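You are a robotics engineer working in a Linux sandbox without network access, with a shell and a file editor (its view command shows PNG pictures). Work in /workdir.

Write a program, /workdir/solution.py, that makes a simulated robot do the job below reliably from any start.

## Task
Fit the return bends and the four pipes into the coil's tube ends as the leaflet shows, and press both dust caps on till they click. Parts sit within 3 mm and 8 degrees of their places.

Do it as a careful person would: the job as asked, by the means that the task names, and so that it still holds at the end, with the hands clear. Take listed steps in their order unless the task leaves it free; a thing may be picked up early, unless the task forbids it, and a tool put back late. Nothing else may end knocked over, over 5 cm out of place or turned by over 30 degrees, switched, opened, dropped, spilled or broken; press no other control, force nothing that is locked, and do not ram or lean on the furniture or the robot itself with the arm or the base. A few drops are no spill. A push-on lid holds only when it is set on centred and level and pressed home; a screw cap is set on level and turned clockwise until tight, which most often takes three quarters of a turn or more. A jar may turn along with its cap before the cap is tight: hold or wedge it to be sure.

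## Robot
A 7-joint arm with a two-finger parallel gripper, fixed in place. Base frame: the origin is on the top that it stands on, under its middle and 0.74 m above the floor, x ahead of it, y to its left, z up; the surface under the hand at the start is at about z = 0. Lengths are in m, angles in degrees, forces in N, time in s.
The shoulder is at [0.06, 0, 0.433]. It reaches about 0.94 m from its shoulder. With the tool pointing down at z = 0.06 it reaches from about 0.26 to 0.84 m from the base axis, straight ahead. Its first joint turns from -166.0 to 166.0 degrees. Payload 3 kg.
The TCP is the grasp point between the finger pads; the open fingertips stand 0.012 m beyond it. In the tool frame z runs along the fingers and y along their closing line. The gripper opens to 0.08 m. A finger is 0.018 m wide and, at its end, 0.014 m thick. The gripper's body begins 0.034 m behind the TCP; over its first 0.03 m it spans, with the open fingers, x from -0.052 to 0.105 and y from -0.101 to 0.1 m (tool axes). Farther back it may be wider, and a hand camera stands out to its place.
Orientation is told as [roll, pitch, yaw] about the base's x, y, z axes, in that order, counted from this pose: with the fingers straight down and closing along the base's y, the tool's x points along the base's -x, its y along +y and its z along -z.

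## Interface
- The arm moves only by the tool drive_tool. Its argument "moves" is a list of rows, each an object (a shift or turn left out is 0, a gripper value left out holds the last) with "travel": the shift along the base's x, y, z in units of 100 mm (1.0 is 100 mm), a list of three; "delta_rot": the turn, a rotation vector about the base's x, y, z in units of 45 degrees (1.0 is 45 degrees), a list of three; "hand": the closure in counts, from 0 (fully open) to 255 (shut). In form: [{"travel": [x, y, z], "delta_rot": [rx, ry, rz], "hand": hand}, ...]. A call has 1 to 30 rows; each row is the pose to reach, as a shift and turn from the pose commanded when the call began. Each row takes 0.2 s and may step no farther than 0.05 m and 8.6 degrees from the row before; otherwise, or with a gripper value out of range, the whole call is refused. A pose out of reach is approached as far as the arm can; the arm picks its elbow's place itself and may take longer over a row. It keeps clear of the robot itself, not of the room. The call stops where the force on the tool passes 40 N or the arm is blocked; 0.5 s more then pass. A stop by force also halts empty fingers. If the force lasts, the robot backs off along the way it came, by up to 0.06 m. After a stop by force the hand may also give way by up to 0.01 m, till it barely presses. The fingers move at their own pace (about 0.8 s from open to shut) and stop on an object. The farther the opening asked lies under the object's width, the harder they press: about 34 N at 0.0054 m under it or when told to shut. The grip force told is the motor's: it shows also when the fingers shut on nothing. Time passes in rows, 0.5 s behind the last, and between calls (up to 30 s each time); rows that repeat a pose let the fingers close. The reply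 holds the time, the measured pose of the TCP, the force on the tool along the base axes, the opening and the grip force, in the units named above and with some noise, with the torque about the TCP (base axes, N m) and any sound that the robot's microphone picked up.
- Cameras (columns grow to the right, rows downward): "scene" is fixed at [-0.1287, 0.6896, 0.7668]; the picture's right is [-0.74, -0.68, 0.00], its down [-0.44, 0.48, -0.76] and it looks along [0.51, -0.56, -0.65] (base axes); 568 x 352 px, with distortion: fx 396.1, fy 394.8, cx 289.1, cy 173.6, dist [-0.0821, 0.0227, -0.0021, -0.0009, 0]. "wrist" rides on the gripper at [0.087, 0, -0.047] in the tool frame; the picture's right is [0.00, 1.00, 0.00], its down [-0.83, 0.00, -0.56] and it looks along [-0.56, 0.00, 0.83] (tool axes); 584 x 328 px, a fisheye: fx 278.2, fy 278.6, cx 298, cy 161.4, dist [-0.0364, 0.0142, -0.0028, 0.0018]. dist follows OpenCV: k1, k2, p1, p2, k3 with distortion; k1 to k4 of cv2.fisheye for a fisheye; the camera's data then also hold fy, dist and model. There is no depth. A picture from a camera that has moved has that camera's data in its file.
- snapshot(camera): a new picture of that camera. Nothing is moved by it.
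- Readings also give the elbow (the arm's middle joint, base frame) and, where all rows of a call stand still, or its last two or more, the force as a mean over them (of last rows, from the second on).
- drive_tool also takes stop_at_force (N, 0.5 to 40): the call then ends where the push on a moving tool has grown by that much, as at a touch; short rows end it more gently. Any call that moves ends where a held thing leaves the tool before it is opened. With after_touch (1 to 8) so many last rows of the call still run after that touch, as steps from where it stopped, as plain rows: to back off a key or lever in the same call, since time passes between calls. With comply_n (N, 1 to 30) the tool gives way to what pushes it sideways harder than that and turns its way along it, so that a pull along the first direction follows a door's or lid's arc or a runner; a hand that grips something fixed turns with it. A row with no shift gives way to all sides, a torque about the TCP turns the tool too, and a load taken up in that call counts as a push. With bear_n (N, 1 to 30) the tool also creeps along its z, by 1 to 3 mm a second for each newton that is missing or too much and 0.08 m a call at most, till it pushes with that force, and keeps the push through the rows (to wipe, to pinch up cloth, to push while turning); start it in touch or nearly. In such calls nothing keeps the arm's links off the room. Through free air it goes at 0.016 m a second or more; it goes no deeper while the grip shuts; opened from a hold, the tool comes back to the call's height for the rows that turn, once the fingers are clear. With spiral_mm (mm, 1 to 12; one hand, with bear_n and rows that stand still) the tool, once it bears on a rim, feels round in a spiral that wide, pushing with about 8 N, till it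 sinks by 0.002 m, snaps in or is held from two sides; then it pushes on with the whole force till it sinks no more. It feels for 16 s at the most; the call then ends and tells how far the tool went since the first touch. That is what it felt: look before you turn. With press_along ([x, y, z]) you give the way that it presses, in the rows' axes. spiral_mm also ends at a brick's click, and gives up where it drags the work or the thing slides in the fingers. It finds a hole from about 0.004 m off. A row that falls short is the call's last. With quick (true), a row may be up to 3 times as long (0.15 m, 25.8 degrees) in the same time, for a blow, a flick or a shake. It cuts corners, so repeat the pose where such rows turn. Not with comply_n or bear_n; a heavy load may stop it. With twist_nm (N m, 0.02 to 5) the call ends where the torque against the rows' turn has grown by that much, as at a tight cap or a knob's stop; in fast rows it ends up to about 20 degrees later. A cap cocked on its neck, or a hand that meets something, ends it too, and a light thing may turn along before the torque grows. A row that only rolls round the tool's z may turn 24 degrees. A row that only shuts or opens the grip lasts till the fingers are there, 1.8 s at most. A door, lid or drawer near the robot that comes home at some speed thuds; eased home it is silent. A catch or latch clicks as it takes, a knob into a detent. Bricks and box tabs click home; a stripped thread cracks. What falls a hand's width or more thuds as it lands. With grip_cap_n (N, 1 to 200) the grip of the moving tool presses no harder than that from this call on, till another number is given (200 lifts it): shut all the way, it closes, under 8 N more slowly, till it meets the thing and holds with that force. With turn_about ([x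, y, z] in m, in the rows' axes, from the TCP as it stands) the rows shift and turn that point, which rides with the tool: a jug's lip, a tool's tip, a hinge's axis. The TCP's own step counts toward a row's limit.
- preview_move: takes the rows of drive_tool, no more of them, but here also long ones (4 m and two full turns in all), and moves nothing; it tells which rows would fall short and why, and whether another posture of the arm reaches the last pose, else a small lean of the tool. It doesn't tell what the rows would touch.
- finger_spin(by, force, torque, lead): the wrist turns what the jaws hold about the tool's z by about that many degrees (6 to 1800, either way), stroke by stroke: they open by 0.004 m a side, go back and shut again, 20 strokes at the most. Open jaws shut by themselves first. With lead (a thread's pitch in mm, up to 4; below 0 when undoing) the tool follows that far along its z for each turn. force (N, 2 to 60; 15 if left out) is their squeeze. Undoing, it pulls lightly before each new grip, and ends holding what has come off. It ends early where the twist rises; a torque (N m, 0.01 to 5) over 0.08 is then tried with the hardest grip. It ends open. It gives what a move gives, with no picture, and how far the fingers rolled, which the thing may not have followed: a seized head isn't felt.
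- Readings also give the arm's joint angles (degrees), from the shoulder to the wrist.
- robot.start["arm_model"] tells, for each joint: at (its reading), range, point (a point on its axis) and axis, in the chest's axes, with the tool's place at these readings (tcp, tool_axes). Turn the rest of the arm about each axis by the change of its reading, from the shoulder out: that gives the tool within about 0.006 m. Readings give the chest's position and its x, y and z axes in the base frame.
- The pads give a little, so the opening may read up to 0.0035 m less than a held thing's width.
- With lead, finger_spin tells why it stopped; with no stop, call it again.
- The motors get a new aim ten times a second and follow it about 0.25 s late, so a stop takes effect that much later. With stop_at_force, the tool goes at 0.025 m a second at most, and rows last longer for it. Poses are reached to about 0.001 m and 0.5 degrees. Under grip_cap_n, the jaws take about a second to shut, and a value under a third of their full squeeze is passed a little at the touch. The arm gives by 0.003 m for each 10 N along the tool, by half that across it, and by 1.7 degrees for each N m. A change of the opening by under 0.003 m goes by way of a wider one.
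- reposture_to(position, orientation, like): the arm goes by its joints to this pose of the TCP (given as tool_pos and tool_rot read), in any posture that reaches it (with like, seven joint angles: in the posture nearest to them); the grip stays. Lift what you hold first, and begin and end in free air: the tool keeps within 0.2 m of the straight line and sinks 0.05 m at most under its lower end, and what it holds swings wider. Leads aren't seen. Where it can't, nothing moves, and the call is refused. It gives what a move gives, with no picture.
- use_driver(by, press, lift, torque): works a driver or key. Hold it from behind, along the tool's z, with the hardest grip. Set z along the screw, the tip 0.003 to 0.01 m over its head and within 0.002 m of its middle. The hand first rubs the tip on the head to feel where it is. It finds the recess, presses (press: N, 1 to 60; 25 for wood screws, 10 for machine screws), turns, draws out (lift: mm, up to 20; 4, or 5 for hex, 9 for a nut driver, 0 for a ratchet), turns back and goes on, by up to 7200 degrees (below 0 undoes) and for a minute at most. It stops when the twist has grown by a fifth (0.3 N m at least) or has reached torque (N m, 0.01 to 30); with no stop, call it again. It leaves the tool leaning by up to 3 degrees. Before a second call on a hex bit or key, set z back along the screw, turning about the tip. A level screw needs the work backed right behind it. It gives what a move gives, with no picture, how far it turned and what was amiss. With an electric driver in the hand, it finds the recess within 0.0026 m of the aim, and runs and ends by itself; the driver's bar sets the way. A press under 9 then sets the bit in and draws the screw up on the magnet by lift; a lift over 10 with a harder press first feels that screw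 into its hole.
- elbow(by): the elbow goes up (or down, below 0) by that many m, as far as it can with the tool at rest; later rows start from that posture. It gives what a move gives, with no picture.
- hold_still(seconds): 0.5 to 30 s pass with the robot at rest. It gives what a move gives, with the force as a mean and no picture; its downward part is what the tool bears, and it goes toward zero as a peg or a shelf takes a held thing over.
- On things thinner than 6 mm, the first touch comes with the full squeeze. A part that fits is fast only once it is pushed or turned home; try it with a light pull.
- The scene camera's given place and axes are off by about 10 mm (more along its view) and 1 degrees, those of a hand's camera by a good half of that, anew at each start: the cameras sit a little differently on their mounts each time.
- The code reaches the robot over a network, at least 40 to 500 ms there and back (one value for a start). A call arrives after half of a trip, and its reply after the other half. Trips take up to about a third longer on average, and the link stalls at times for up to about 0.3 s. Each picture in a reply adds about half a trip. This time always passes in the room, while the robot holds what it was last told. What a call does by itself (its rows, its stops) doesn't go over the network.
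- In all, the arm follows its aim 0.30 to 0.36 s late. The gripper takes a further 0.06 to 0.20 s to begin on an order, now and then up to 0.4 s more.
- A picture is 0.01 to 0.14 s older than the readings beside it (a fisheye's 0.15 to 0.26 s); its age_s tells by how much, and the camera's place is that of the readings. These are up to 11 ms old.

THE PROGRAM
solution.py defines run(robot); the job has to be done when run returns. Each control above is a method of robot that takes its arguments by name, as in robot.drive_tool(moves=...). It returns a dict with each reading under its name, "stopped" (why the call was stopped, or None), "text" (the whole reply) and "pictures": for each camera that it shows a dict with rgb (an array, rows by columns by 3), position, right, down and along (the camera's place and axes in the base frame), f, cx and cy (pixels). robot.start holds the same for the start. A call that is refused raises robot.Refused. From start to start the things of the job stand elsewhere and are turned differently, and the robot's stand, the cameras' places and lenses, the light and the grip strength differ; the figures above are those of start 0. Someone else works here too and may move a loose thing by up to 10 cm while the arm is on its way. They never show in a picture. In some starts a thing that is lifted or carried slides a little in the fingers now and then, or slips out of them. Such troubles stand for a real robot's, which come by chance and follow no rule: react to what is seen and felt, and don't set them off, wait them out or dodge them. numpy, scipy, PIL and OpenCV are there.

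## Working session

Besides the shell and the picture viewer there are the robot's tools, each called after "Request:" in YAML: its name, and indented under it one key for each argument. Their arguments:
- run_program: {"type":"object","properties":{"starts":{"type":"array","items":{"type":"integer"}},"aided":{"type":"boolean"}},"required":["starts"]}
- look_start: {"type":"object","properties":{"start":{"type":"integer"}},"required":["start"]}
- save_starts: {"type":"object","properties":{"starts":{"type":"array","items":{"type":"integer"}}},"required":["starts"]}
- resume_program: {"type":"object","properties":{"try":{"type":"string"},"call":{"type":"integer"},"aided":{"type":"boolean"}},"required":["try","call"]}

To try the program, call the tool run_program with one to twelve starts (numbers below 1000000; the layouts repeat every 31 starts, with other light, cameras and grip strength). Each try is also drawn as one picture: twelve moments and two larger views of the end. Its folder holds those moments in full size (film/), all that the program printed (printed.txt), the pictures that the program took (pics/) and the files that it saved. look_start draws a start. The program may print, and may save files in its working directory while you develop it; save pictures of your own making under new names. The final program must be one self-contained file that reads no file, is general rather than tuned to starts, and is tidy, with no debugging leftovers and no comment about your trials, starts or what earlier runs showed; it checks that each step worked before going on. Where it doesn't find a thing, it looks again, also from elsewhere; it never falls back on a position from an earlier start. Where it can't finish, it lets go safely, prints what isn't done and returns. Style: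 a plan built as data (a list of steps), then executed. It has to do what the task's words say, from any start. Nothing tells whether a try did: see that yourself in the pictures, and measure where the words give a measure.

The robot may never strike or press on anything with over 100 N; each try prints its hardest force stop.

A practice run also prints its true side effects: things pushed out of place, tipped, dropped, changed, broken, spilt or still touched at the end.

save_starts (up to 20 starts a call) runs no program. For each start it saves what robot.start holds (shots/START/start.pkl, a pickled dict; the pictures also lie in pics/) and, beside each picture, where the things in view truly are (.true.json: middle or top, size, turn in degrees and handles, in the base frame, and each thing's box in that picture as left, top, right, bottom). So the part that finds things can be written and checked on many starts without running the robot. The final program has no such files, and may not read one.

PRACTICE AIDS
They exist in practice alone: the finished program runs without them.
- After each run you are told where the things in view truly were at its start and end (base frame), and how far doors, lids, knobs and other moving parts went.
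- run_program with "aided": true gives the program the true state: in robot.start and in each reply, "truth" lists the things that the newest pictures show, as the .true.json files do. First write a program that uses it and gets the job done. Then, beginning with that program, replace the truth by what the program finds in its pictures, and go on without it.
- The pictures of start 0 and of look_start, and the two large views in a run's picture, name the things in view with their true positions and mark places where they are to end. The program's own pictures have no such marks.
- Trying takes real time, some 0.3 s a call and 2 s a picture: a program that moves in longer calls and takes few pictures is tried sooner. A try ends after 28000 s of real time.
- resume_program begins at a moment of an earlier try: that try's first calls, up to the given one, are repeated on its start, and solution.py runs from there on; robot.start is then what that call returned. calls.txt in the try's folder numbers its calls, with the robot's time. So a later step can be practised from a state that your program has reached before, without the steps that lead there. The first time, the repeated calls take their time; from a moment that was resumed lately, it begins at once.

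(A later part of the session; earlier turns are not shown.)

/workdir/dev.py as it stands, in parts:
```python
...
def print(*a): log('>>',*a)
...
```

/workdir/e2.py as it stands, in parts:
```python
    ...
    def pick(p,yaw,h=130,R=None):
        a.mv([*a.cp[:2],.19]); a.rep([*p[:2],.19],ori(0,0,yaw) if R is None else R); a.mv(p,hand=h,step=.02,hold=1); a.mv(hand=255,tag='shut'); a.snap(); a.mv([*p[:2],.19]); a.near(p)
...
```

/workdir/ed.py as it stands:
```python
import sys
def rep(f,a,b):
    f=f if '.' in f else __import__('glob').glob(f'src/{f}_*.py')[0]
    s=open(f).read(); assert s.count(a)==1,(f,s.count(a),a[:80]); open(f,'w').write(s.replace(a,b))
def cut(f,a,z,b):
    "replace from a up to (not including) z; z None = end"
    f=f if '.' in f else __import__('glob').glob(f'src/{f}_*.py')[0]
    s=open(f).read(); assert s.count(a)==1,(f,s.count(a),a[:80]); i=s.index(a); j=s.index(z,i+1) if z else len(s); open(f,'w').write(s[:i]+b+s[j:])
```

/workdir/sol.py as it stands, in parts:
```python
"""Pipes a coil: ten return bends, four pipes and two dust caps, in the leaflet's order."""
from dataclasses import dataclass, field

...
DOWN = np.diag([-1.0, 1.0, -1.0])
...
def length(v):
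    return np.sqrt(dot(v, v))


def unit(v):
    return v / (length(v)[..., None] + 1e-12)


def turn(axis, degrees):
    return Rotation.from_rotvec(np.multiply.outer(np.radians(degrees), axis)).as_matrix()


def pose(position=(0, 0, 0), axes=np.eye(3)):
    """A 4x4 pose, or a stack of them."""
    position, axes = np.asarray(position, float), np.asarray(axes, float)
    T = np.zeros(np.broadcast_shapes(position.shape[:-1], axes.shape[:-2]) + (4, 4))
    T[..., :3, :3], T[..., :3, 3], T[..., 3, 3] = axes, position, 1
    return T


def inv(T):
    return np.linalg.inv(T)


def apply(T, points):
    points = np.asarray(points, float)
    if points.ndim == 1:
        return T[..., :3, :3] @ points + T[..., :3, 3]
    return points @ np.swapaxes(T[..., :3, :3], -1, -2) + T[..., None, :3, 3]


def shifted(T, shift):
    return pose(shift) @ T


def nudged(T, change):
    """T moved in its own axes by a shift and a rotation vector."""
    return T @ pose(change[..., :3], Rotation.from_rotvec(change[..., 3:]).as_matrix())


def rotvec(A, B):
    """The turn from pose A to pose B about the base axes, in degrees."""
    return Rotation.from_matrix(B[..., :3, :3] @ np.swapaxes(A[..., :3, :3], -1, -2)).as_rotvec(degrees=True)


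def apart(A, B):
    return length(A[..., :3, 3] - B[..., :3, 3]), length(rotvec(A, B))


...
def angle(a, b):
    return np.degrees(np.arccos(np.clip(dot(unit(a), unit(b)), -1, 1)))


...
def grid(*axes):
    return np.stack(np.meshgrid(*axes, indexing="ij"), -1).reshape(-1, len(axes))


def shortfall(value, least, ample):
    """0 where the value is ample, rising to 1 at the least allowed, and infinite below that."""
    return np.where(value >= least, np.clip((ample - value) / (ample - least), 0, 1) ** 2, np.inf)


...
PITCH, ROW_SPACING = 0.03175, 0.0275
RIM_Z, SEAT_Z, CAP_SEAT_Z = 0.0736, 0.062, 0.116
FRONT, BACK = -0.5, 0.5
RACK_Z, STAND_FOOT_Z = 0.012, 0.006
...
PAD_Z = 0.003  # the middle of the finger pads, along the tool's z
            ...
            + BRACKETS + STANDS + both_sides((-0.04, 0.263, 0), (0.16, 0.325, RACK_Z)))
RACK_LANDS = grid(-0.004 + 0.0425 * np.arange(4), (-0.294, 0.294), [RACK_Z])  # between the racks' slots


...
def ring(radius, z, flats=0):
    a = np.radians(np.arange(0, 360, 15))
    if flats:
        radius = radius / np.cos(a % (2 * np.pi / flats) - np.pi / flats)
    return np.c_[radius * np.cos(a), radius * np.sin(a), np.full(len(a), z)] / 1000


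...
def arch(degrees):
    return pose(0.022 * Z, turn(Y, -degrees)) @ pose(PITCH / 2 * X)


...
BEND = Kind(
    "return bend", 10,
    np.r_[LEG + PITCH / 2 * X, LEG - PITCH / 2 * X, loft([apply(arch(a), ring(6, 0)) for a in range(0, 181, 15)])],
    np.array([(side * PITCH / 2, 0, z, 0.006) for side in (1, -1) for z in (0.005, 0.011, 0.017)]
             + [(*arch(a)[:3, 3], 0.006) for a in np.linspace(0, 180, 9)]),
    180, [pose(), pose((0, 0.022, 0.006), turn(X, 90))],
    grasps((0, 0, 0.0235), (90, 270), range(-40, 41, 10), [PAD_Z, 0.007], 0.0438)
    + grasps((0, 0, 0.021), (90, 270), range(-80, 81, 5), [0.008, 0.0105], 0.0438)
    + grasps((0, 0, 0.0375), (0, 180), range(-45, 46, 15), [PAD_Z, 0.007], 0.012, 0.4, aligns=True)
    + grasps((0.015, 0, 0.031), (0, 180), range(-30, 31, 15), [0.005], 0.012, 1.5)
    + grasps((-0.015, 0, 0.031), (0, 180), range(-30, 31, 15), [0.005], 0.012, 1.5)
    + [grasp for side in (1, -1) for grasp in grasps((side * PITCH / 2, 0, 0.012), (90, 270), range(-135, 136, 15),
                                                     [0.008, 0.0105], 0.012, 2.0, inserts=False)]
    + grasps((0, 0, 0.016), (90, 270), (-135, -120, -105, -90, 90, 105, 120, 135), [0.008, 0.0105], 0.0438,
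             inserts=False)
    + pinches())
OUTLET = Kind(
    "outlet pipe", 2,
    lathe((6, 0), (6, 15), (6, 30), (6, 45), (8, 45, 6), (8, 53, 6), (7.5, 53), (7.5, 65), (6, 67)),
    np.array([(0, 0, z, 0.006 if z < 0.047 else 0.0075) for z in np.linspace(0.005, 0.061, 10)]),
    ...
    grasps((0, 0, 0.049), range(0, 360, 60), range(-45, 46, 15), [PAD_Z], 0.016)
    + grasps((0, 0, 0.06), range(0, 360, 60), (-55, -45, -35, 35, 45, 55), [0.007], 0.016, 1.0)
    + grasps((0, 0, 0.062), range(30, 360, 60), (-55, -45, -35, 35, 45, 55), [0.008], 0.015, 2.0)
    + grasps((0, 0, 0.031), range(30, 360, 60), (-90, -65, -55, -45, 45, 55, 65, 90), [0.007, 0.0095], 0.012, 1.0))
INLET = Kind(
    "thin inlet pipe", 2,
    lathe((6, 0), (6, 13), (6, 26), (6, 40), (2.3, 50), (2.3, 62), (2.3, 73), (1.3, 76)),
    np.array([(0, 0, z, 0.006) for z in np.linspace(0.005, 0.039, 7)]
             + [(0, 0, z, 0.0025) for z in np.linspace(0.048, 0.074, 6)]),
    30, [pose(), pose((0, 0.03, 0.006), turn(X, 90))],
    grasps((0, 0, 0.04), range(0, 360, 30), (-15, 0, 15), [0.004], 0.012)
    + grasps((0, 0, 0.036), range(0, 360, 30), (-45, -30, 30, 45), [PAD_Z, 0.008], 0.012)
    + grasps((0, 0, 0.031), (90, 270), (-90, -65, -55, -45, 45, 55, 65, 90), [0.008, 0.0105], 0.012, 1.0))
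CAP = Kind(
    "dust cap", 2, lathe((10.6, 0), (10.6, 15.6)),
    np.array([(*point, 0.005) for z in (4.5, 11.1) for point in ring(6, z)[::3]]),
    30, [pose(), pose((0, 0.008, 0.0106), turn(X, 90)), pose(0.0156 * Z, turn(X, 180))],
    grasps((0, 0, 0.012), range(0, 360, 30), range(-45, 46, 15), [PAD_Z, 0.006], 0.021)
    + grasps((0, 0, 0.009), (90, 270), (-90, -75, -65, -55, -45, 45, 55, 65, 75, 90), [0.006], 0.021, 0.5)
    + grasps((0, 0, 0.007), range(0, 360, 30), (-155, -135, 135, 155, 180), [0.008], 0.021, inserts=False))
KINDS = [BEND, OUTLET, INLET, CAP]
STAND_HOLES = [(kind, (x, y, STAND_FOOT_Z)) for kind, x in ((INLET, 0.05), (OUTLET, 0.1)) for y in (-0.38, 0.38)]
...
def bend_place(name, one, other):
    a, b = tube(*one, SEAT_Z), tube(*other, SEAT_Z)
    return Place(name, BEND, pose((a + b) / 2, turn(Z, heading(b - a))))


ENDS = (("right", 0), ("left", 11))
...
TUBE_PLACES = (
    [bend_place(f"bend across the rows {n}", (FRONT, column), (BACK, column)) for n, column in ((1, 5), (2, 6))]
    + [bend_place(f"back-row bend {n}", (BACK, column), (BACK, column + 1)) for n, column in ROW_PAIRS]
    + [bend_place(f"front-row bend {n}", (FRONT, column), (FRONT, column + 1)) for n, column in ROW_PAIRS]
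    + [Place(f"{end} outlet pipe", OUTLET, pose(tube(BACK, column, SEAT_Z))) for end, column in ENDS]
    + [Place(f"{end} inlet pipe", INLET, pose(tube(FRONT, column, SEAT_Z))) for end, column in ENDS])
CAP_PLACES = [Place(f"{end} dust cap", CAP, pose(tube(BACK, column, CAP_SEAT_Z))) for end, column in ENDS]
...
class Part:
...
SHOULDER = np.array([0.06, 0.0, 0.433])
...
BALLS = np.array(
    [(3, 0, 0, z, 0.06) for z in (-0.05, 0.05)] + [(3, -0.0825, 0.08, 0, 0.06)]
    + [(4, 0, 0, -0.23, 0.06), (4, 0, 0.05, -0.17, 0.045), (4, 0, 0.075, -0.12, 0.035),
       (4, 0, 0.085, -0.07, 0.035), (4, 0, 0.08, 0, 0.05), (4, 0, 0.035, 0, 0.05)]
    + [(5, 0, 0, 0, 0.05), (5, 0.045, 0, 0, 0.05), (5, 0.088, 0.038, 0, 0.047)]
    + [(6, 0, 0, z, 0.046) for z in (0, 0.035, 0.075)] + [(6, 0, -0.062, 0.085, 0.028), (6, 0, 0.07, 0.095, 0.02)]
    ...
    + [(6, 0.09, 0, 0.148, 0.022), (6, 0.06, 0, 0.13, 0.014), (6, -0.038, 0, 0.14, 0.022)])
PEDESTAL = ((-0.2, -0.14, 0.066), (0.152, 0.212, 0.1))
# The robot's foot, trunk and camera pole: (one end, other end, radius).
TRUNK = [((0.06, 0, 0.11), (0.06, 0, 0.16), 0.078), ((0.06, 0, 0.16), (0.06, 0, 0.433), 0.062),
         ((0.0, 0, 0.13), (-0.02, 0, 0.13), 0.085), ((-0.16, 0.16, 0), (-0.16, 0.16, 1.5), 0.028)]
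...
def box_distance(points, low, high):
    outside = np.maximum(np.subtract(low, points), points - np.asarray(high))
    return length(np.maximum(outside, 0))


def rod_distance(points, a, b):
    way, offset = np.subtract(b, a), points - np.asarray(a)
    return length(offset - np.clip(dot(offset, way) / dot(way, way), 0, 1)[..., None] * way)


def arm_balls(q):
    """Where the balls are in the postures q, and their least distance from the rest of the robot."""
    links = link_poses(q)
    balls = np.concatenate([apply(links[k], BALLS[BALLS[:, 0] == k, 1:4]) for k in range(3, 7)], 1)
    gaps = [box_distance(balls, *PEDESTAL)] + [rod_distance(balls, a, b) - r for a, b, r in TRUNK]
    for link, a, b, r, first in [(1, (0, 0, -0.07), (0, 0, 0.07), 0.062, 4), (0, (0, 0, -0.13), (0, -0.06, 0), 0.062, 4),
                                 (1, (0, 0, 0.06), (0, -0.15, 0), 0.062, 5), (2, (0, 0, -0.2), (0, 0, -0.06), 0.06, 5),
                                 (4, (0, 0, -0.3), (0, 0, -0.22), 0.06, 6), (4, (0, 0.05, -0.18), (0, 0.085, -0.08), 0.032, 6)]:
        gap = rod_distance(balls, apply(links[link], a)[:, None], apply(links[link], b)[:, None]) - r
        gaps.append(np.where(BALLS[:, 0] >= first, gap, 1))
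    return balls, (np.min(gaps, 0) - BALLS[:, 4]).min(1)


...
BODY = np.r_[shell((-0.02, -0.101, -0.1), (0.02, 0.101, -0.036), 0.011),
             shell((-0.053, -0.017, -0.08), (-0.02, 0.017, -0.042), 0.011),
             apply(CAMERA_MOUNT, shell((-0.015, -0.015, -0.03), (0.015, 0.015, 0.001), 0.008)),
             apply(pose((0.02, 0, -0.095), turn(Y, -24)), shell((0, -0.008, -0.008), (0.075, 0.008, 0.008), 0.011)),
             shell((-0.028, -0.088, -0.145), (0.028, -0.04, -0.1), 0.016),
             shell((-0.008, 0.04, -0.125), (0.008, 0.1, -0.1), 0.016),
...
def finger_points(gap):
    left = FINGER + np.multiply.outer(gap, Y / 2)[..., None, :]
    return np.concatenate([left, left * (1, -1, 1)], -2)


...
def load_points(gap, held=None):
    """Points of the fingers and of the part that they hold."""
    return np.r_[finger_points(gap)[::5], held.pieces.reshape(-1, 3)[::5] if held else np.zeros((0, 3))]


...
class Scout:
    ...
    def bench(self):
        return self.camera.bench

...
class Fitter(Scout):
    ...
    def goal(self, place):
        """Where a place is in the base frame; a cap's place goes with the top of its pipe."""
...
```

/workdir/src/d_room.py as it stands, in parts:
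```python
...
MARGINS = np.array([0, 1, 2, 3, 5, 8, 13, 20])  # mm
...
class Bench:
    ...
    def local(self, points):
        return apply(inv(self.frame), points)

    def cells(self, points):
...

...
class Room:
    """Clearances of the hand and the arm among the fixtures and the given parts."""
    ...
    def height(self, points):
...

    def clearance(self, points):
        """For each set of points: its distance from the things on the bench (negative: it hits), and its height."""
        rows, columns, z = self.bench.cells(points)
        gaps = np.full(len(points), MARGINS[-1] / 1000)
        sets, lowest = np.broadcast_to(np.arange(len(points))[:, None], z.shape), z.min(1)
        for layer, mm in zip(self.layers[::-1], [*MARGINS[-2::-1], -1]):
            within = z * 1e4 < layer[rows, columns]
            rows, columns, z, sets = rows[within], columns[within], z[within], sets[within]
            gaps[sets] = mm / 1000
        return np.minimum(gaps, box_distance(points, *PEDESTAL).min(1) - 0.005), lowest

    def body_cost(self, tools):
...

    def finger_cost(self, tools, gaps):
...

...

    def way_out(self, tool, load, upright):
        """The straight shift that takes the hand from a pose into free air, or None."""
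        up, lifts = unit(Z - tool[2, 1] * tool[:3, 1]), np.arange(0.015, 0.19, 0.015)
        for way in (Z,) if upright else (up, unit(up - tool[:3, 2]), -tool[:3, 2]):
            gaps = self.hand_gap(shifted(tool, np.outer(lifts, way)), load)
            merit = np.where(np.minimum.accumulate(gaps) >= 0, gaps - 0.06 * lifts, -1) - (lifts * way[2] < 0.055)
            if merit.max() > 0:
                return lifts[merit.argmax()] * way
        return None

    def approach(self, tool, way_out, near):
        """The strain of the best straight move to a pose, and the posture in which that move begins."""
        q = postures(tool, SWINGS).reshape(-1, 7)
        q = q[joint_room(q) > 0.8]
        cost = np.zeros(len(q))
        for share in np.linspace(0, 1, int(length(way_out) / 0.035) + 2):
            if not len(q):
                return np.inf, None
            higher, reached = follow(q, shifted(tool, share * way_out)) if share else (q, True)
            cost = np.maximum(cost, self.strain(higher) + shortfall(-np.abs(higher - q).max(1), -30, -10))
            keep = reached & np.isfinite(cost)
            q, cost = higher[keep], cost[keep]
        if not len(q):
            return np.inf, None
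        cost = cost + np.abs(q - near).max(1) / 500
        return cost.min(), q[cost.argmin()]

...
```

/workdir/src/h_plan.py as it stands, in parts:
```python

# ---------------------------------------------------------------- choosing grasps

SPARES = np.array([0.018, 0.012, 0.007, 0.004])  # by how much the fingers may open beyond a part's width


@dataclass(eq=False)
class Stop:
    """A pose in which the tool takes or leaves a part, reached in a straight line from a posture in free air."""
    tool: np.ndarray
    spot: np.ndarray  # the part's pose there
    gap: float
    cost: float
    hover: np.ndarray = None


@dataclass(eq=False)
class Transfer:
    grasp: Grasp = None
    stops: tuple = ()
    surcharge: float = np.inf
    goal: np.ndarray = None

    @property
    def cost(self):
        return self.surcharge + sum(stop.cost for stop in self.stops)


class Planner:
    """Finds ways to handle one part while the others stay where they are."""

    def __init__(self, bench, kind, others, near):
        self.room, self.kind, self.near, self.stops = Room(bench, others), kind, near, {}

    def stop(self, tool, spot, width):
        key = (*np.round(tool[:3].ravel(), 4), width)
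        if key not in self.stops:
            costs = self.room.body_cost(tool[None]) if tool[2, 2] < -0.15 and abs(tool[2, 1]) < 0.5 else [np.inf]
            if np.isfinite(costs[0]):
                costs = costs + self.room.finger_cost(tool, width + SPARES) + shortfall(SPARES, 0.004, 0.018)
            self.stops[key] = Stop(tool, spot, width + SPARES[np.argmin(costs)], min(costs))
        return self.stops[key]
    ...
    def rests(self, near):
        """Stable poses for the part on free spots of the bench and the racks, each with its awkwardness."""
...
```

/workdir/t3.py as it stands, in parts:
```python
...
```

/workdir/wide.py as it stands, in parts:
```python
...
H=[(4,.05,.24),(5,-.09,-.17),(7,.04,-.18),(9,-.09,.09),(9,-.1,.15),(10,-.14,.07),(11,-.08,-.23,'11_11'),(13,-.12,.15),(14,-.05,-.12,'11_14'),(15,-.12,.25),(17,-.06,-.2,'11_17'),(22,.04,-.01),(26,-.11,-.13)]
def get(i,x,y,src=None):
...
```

```bash
cd /workdir && python3 - <<'E'
from ed import *
# ---- model
rep('b','''RACK_LANDS = grid(-0.004 + 0.0425 * np.arange(4), (-0.294, 0.294), [RACK_Z])  # between the racks' slots
''','')
cut('b','@dataclass(eq=False)\nclass Grasp','@dataclass(eq=False)\nclass Kind','''@dataclass(eq=False)
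class Grasp:
    tool: np.ndarray  # the tool's pose in the part's frame
    width: float
    cost: float = 0.0
    contact: tuple = (0, 0, PAD_Z)  # where the pads bear, in the tool frame
    spare: float = 1.0  # by how much the fingers may open beyond the width
    aligns: bool = False  # the closing fingers turn a standing part into line
    inserts: bool = True


def grasps(spot, yaws, tilts, depths, width, cost=0.0, across=0.0, **traits):
    """Grasps that close across a spot, lean about their closing line and hold it at some depth of the pads."""
    return [Grasp(pose(spot, turn(Z, yaw) @ turn(Y, tilt) @ DOWN) @ inv(pose(contact)), width,
                  cost + min(abs(tilt), 60) / 45 + ((contact[2] - PAD_Z) / 0.006) ** 2, contact, **traits)
            for yaw in yaws for tilt in tilts for contact in [(across * np.sign(tilt), 0, depth) for depth in depths]]


def either_way(*angles):
    return [*angles, *np.negative(angles)]


def pinches():
    """Grasps round the outside of a lying bend, from a leg's end to the arch."""
    flat = pose(axes=turn(X, -90))
    return [replace(grasp, tool=flat @ grasp.tool)
            for side in (1, -1)
            for yaw, x, z, width in ((60, 0.0015, 0.0165, 0.052), (45, 0.0032, 0.0187, 0.053),
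                                     (30, 0.0055, 0.0205, 0.052), (0, 0.007, 0.022, 0.044))
            for grasp in grasps((side * x, -z, 0), (-side * yaw, 180 - side * yaw), range(-45, 46, 15),
                                [0.008, 0.0105], width, 2.0, inserts=False)]


''')
cut('b','    grasps((0, 0, 0.0235)','OUTLET = Kind','''    grasps((0, 0, 0.0235), (90, 270), range(-40, 41, 10), [PAD_Z, 0.007], 0.0438)
    + grasps((0, 0, 0.021), (90, 270), range(-80, 81, 5), [0.008, 0.0105], 0.0438)
    + grasps((0, 0, 0.021), (90, 270), either_way(40, 45, 50, 55, 60), [0.0085], 0.0438, across=0.0055)
    + grasps((0, 0, 0.016), (90, 270), either_way(90, 105, 120), [0.008, 0.0105], 0.0438, inserts=False)
    + grasps((0, 0, 0.028), (90, 270), (-20, 0, 20), [0.0105], 0.0412, 3.0, inserts=False)
    + grasps((0, 0, 0.0375), (0, 180), range(-45, 46, 15), [PAD_Z, 0.007], 0.012, 0.9, aligns=True)
    + [grasp for side in (1, -1) for grasp in
       grasps((side * 0.015, 0, 0.031), (0, 180), range(-30, 31, 15), [0.005], 0.012, 2.0)
       + grasps((side * 0.009, 0, 0.035), (0, 180), (-35, 0, 35), [0.008], 0.012, 2.0, aligns=True, inserts=False)
       + grasps((side * PITCH / 2, 0, 0.011), (90, 270), either_way(60, 75, 90, 105, 120), [0.008, 0.0105], 0.012, 2.0,
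                spare=0.007, inserts=False)]
    + pinches())
''')
rep('b','''    + grasps((0, 0, 0.06), range(0, 360, 60), (-55, -45, -35, 35, 45, 55), [0.007], 0.016, 1.0)
    + grasps((0, 0, 0.062), range(30, 360, 60), (-55, -45, -35, 35, 45, 55), [0.008], 0.015, 2.0)
    + grasps((0, 0, 0.031), range(30, 360, 60), (-90, -65, -55, -45, 45, 55, 65, 90), [0.007, 0.0095], 0.012, 1.0))
''','''    + grasps((0, 0, 0.06), range(0, 360, 60), either_way(35, 45, 55), [0.007], 0.016, 1.0)
    + grasps((0, 0, 0.062), range(30, 360, 60), either_way(35, 45, 55), [0.008], 0.015, 2.0)
    + SHANK_GRASPS)
''')
rep('b','''    + grasps((0, 0, 0.036), range(0, 360, 30), (-45, -30, 30, 45), [PAD_Z, 0.008], 0.012)
    + grasps((0, 0, 0.031), (90, 270), (-90, -65, -55, -45, 45, 55, 65, 90), [0.008, 0.0105], 0.012, 1.0))
''','''    + grasps((0, 0, 0.036), range(0, 360, 30), either_way(30, 45, 55), [PAD_Z, 0.008], 0.012)
    + SHANK_GRASPS)
''')
rep('b','OUTLET = Kind','''SHANK_GRASPS = (grasps((0, 0, 0.031), (90, 270), either_way(65, 75, 90, 105), [0.0095], 0.012, 1.0)
                + grasps((0, 0, 0.031), (90, 270), either_way(40, 45, 50, 55), [0.0085], 0.012, 1.0, across=0.0055))
OUTLET = Kind''')
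rep('b','''    + grasps((0, 0, 0.009), (90, 270), (-90, -75, -65, -55, -45, 45, 55, 65, 75, 90), [0.006], 0.021, 0.5)
    + grasps((0, 0, 0.007), range(0, 360, 30), (-155, -135, 135, 155, 180), [0.008], 0.021, inserts=False))
''','''    + grasps((0, 0, 0.0135), range(0, 360, 30), range(-45, 46, 15), [0.009], 0.021, 2.0, inserts=False)
    + grasps((0, 0, 0.009), (90, 270), either_way(45, 55, 65, 75, 90), [0.0075], 0.021, 0.5)
    + grasps((0, 0, 0.006), range(0, 360, 30), either_way(135, 155, 175), [0.008], 0.021, across=0.002, inserts=False))
''')
rep('a','dataclass, field','dataclass, field, replace')
# ---- kin
rep('c','PEDESTAL = ((-0.2, -0.14, 0.066), (0.152, 0.212, 0.1))','PEDESTAL = ((-0.2, -0.14, 0.07), (0.15, 0.21, 0.1))')
rep('c','''def arm_balls(q):''','''def base_distance(points):
    """How far points of the hand are from where the robot stops them short of its pedestal and its trunk."""
    return np.min([box_distance(points, *PEDESTAL) - 0.003]
                  + [rod_distance(points, a, b) - r - 0.008 for a, b, r in TRUNK[:2]], 0)


def arm_balls(q):''')
rep('c','''    gaps = [box_distance(balls, *PEDESTAL)] + [rod_distance(balls, a, b) - r for a, b, r in TRUNK]
''','''    gaps = [box_distance(balls, *PEDESTAL)] + [rod_distance(balls, a, b) - r for a, b, r in TRUNK]
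    gaps = [gap + 0.012 * (BALLS[:, 3] > 0.1) for gap in gaps]  # the hand's balls bulge out of it
''')
# ---- room
rep('d','''        return np.minimum(gaps, box_distance(points, *PEDESTAL).min(1) - 0.005), lowest
''','''        near = base_distance(points[:, ::40]).min(1) < 0.1
        gaps[near] = np.minimum(gaps[near], base_distance(points[near]).min(1))
        return gaps, lowest

    def crowding(self, points, margins):
        """For each set of points: how many come within each of the margins (mm) of something, all told."""
        rows, columns, z = self.bench.cells(points)
        gaps = 1000 * np.minimum(base_distance(points), z)
        return sum(((z * 1e4 < self.layers[list(MARGINS).index(mm)][rows, columns]) | (gaps < mm)).sum(1) ** 0.5
                   for mm in margins)
''')
cut('d','    def way_out','    def approach','''    def ways_out(self, tool, load, plumb):
        """Straight shifts that take the hand from a pose into free air, each with how much tighter it gets."""
        up, lifts = unit(Z - tool[2, 1] * tool[:3, 1]), np.arange(0, 0.2, 0.012)
        for way in [Z] if plumb else turn(tool[:3, 1], np.array([0, -15, 15, -30, 30, -45, 45, -60, 60])) @ up:
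            tools = shifted(tool, np.outer(lifts, way))
            body, carried = [np.minimum(*self.clearance(apply(tools, points))) for points in (BODY, load)]
            costs = np.maximum.accumulate(2.5 * shortfall(body, 0.002, 0.016)
                                          + np.where((carried < 0) & (lifts > 0.02), np.inf, 0))
            merit = np.minimum(body, carried) - 0.06 * lifts - (lifts * way[2] < 0.055) - np.isinf(costs)
            if merit.max() > 0:
                yield costs[merit.argmax()] - costs[0], lifts[merit.argmax()] * way

''')
open('src/h_plan.py','w').write('''

# ---------------------------------------------------------------- choosing grasps

SPARES = np.array([0.018, 0.012, 0.007, 0.004])  # by how much the fingers open beyond a part's width
HEMMED_IN = 7.0  # the cost from which a pick counts as hard
SPARE_TUBES = [bend_place("spare", (FRONT, column), (BACK, column)).pose for _, column in ENDS]


@dataclass(eq=False)
class Stop:
    """A pose in which the tool takes or leaves a part, reached in a straight line from a posture in free air."""
    tool: np.ndarray
    spot: np.ndarray  # the part's pose there
    gap: float
    cost: float
    plumb: bool = False  # the line has to be vertical
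    hover: np.ndarray = None


@dataclass(eq=False)
class Transfer:
    grasp: Grasp = None
    stops: tuple = ()
    surcharge: float = np.inf

    @property
    def cost(self):
        return self.surcharge + sum(stop.cost for stop in self.stops)


class Planner:
    """Finds ways to handle one part while the others stay where they are."""

    def __init__(self, bench, kind, others, near, failures, rng):
        self.room, self.kind, self.stops = Room(bench, others), kind, {}
        self.near, self.failures, self.rng = near, failures, rng

    def stop(self, spot, grasp, width, plumb):
        tool = spot @ grasp.tool
        key = (*np.round(tool[:3].ravel(), 4), width, plumb)
        if key not in self.stops:
            spares = SPARES[SPARES <= grasp.spare]
            costs = self.room.body_cost(tool[None]) if tool[2, 2] < -0.15 and abs(tool[2, 1]) < 0.5 else [np.inf]
            if np.isfinite(costs[0]):
                costs = costs + self.room.finger_cost(tool, width + spares) + shortfall(spares, 0.004, 0.018)
            self.stops[key] = Stop(tool, spot, width + spares[np.argmin(costs)], min(costs), plumb)
        return self.stops[key]

    def picks(self, start):
        upright = start[2, 2] > 0.9
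        in_hole = upright and (self.kind in (OUTLET, INLET) or start[2, 3] > 0.05)
        for grasp in self.kind.grasps:
            for twist in [0, *either_way(20, 35, 48)] if grasp.aligns and upright and not in_hole else [0]:
                width = grasp.width + PITCH * abs(np.sin(np.radians(twist)))
                stop = self.stop(start @ pose(axes=turn(Z, twist)) if twist else start, grasp, width, in_hole)
                if np.isfinite(stop.cost):
                    yield Transfer(grasp, (stop,), grasp.cost + abs(twist) / 12)

    def tight_picks(self, start):
        """Picks for a hemmed-in part: each grasp is worked, by small random changes, into the room that there is.

        It may lean, move to the pads' corners and come askew to the part."""
        pool = [grasp for grasp in self.kind.grasps if (start @ grasp.tool)[2, 2] < -0.5]
        pool = pool * (400 // max(len(pool), 1))
        contacts = np.array([grasp.tool @ pose(grasp.contact) for grasp in pool])
        widths, base = np.array([(grasp.width, grasp.cost) for grasp in pool]).T
        askew = np.array([(0.35, 0.8) if grasp.aligns else (0.25, 0.25) for grasp in pool])

        def varied(k, x):
            lean, across, depth, roll, twist, spare = x.T
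            none = np.zeros(len(x))
            pads = pose(np.c_[0.0065 * across, none, -0.007 - 0.0035 * depth])
            leaning = nudged(contacts[k], np.c_[none, none, none, none, 0.25 * lean, none])
            tools = start @ nudged(leaning, np.c_[none, none, none, askew[k, 0] * roll, none, askew[k, 1] * twist])
            costs = base[k] + 1 + across ** 2 + (depth + 1) ** 2 / 2 + 2 * roll ** 2 + 2 * twist ** 2
            return leaning @ pads, tools @ pads, widths[k] + 0.017 + 0.013 * spare, costs

        def trouble(k, x):
            _, tools, gaps, costs = varied(k, x)
            balls = apply(inv(tools) @ start, self.kind.balls[:, :3])
            balls[..., 1] = np.abs(balls[..., 1]) - gaps[:, None] / 2
            play = (box_distance(balls, (-0.009, 0, -0.04), (0.009, 0.014, 0.012)) - self.kind.balls[:, 3]).min(1)
            crowding = (self.room.crowding(apply(tools, BODY), (0, 3, 3, 5, 8))
                        + self.room.crowding(apply(tools, finger_points(gaps)), (0, 1, 1, 2, 3)))
            return costs + crowding + 10 * np.clip(1 - play / 0.0035, 0, 9) ** 2, play

        k, x = np.arange(len(pool)), self.rng.uniform(-0.7, 0.7, (len(pool), 6))
        least = trouble(k, x)[0]
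        for step in np.geomspace(0.6, 0.08, 90):
            trial = np.clip(x + self.rng.normal(0, step, x.shape), -1, 1)
            found = trouble(k, trial)[0]
            x, least = np.where((found < least)[:, None], trial, x), np.minimum(found, least)
            keep = np.argsort(least)[:max(int(0.96 * len(k)), 60)]
            k, x, least = k[keep], x[keep], least[keep]
        holds, tools, gaps, costs = varied(k, x)
        tightness = self.room.body_cost(tools) + self.room.finger_cost(tools, gaps)
        tightness = tightness + shortfall(trouble(k, x)[1], 0.0015, 0.005)
        for n in np.flatnonzero(np.isfinite(tightness)):
            stop = Stop(tools[n], start, gaps[n], tightness[n])
            yield Transfer(replace(pool[k[n]], tool=holds[n], inserts=False), (stop,), costs[n])

    def any_picks(self, start):
        picks = list(self.picks(start))
        return picks if self.cheapest(picks).cost < HEMMED_IN else picks + list(self.tight_picks(start))

    def puts(self, pick, goal):
        """A pick's continuations to a goal. A part that is to lie may be let go leaning."""
        grasp, lying = pick.grasp, goal[2, 2] < 0.9
        for yaw in range(0, 360, self.kind.symmetry):
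            level = goal @ pose(axes=turn(Z, yaw))
            for lean in (0, -25, 25) if lying else (0,):
                spot = pose(level[:3, 3], turn(goal[:3, 0], lean) @ level[:3, :3]) if lean else level
                if lying:
                    lowest = min(apply(spot, self.kind.pieces)[..., 2].min(),
                                 apply(spot @ grasp.tool, finger_points(grasp.width))[:, 2].min() - 0.002)
                    spot = shifted(spot, (self.room.bench.frame[2, 3] - lowest) * Z)
                stop = self.stop(spot, grasp, grasp.width, True)
                if np.isfinite(stop.cost):
                    turned = sum(angle(first.spot[:3, 0], spot[:3, 0]) for first in pick.stops)
                    yield Transfer(grasp, (*pick.stops, stop), pick.surcharge + turned / 400 + abs(lean) / 15)

    def work_out(self, stop):
        """Finds the line and the posture by which the arm best gets to a stop."""
        load, least = load_points(stop.gap, Part(self.kind, inv(stop.tool) @ stop.spot)), np.inf
        for tried, (tightness, way) in enumerate(self.room.ways_out(stop.tool, load, stop.plumb)):
            strain, hover = self.room.approach(stop.tool, way, self.near)
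            if strain + tightness < least:
                least, stop.hover = strain + tightness, hover
            if least < 1 + tried:
                break
        stop.cost += least + 4 * sum(np.less(apart(stop.tool, tool), (0.012, 14)).all() for tool in self.failures)

    def cheapest(self, transfers):
        """The best of the transfers; the arm's postures are worked out only for those that can still win."""
        best = Transfer()
        for transfer in sorted(transfers, key=lambda transfer: transfer.cost):
            for stop in transfer.stops:
                if stop.hover is None and transfer.cost + 0.3 < best.cost:
                    self.work_out(stop)
            if transfer.cost < best.cost and all(stop.hover is not None for stop in transfer.stops):
                best = transfer
        return best

    def transfer(self, picks, goal):
        """The best way from one of the picks to a goal."""
        on_bench = goal[2, 3] < 0.05
        return self.cheapest(put for pick in picks if pick.grasp.inserts or on_bench for put in self.puts(pick, goal))

    def free_spot(self, near):
        """A roomy spot of the bench within easy reach."""
        spots = self.room.bench.bare[::23]
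        around = spots[:, None] + np.concatenate([ring(mm, 0) for mm in (0, 10, 20, 30, 40, 55, 70, 90, 110, 130)])
        rise = np.clip(self.room.height(around) - 0.002, 0, 0.03)
        crowding = (rise / (length(around - spots[:, None]) + 0.005) ** 2).mean(1)
        stretch = np.abs(length((spots - SHOULDER)[:, :2]) - 0.48)
        return spots[np.argmin(3 * crowding + 20 * stretch ** 2 + 0.5 * length(spots - near))]

    def detour(self, picks, near, goal):
        """The best way from one of the picks to a resting place from which the part can get on to its goal."""
        frame, symmetry = self.room.bench.frame, self.kind.symmetry
        spot = pose(self.free_spot(near), frame[:3, :3])
        standing = [spot @ pose(axes=turn(Z, yaw)) for yaw in range(0, symmetry, 45) if self.kind in (BEND, CAP)]
        standing += [frame @ shifted(T, 0.005 * Z) for T in SPARE_TUBES if self.kind is BEND
                     and self.room.height(apply(frame @ T, BEND.balls[:, :3])).max() < RIM_Z + 0.002]
        onward = [(T, min(self.transfer(self.picks(T), goal).cost, 25) + 20 * T[2, 3]) for T in standing]

        def best_by(picks, rests):
            options = [(self.transfer(picks, T), cost) for T, cost in rests]
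            return min((replace(first, surcharge=first.surcharge + cost) for first, cost in options),
                       key=lambda transfer: transfer.cost, default=Transfer())

        best, lying = best_by(picks, onward), []
        for yaw in range(0, 360, 45) if picks and best.cost > 15 else ():
            T = spot @ pose(axes=turn(Z, yaw)) @ self.kind.rests[1]
            again = list(self.picks(T))
            lying.append((T, 3 + min(self.transfer(again, goal).cost, best_by(again, onward).cost, 50)))
        return min(best, best_by(picks, lying), key=lambda transfer: transfer.cost)
''')
E
sh build.sh dev.py
cat > hard.py <<'E'
from wide import *
def show(b,t):
    if not t.stops: return 'NONE'
    s=t.stops[-1]; return 'cost %.1f s%.1f %s w%.0f -> %s t%d'%(t.cost,t.surcharge,[round(float(x.cost),1) for x in t.stops],t.grasp.width*1e3,b.local(s.spot[:3,3]).round(2),angle(s.spot[:3,2],Z))
if __name__=='__main__':
  for h in H[int(sys.argv[1])::2]:
    b,parts,p=get(*h); t=time.time()
    pl=Planner(b,p.kind,[o for o in parts if o.kind in(OUTLET,INLET)],near,[],rng); pk=pl.any_picks(p.pose); t1=time.time()-t
    c=pl.cheapest(pk); goal=b.frame@[P for P in TUBE_PLACES+CAP_PLACES if P.kind is p.kind][-1].pose
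    print(h[0],len(pk),'pick %.1f'%c.cost,c.stops and rotvec(pose(),inv(c.stops[0].tool)@p.pose@c.grasp.tool).round(),show(b,pl.detour(pk,p.middle,goal)),'%.0fs %.0fs'%(t1,time.time()-t),flush=True)
E
(python3 hard.py 0 > /tmp/a 2>&1 & python3 hard.py 1 > /tmp/b 2>&1; wait); cat /tmp/a /tmp/b | tr -s ' '; python3 t3.py 11_10 | tail -1;  python3 -c "
from dl import *
g=[g for g in BEND.grasps if g.contact[0]]
print([(apply(BEND.rests[1]@x.tool,finger_points(.044))[:,2].min()*1000).round(1) for x in g[:10]])"
```

```text
4 60 pick 7.6 [ 2. -0. 7.] cost 16.3 s14.5 [1.5, 0.3] w44 -> [-0.21 0.22 0.01] t89 2s 7s
7 25 pick 4.4 [0. 0. 0.] cost 5.4 s2.7 [2.5, 0.2] w44 -> [-0.18 0.16 0. ] t0 0s 3s
9 23 pick 7.7 [13. -0. 6.] cost 9.3 s5.4 [3.8, 0.2] w12 -> [-0.19 -0.21 0. ] t0 2s 5s
11 8 pick 6.8 [ 0. 0. -0.] cost 15.4 s11.1 [4.1, 0.2] w52 -> [-0.17 0.09 0.01] t89 0s 4s
14 0 pick inf () NONE 2s 4s
17 18 pick 9.1 [-7. -0. 17.] cost 10.4 s4.9 [5.4, 0.2] w12 -> [-0.2 0.17 0. ] t0 2s 4s
26 25 pick 8.3 [ -5. 0. -12.] cost 8.7 s4.0 [4.6, 0.2] w21 -> [-0.22 0.12 0. ] t0 2s 3s
5 41 pick 9.3 [ -5. -0. -30.] cost 10.1 s5.0 [5.0, 0.1] w12 -> [ 0.11 -0.53 0. ] t0 2s 5s
9 42 pick 11.6 [-0. -0. -5.] cost 20.8 s15.8 [4.8, 0.2] w52 -> [-0.16 -0.21 0.01] t89 2s 9s
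10 19 pick 10.9 [-0. -0. -2.] cost 11.3 s3.8 [7.4, 0.2] w21 -> [-0.13 0.39 0. ] t0 2s 3s
13 40 pick 7.4 [ 3. -0. 3.] cost 9.0 s4.0 [4.8, 0.2] w44 -> [-0.19 -0.21 0. ] t0 2s 6s
15 9 pick 10.6 [24. 0. 42.] cost 12.4 s7.5 [4.6, 0.4] w12 -> [0.1 0.54 0. ] t0 2s 4s
22 60 pick 3.9 [-1. 0. 6.] cost 4.7 s3.4 [1.2, 0.1] w44 -> [-0.18 0.07 0. ] t0 2s 4s
  0.89 [0.2999 0.0501 0.0003] 0.02 [ 0.0882  0.0038 -0.053 ] [-0.5  0.4 -0.3]
[np.float64(1.1), np.float64(1.1), np.float64(1.1), np.float64(1.1), np.float64(1.2), np.float64(-34.9), np.float64(-36.8), np.float64(-38.4), np.float64(-39.6), np.float64(-40.6)]
```

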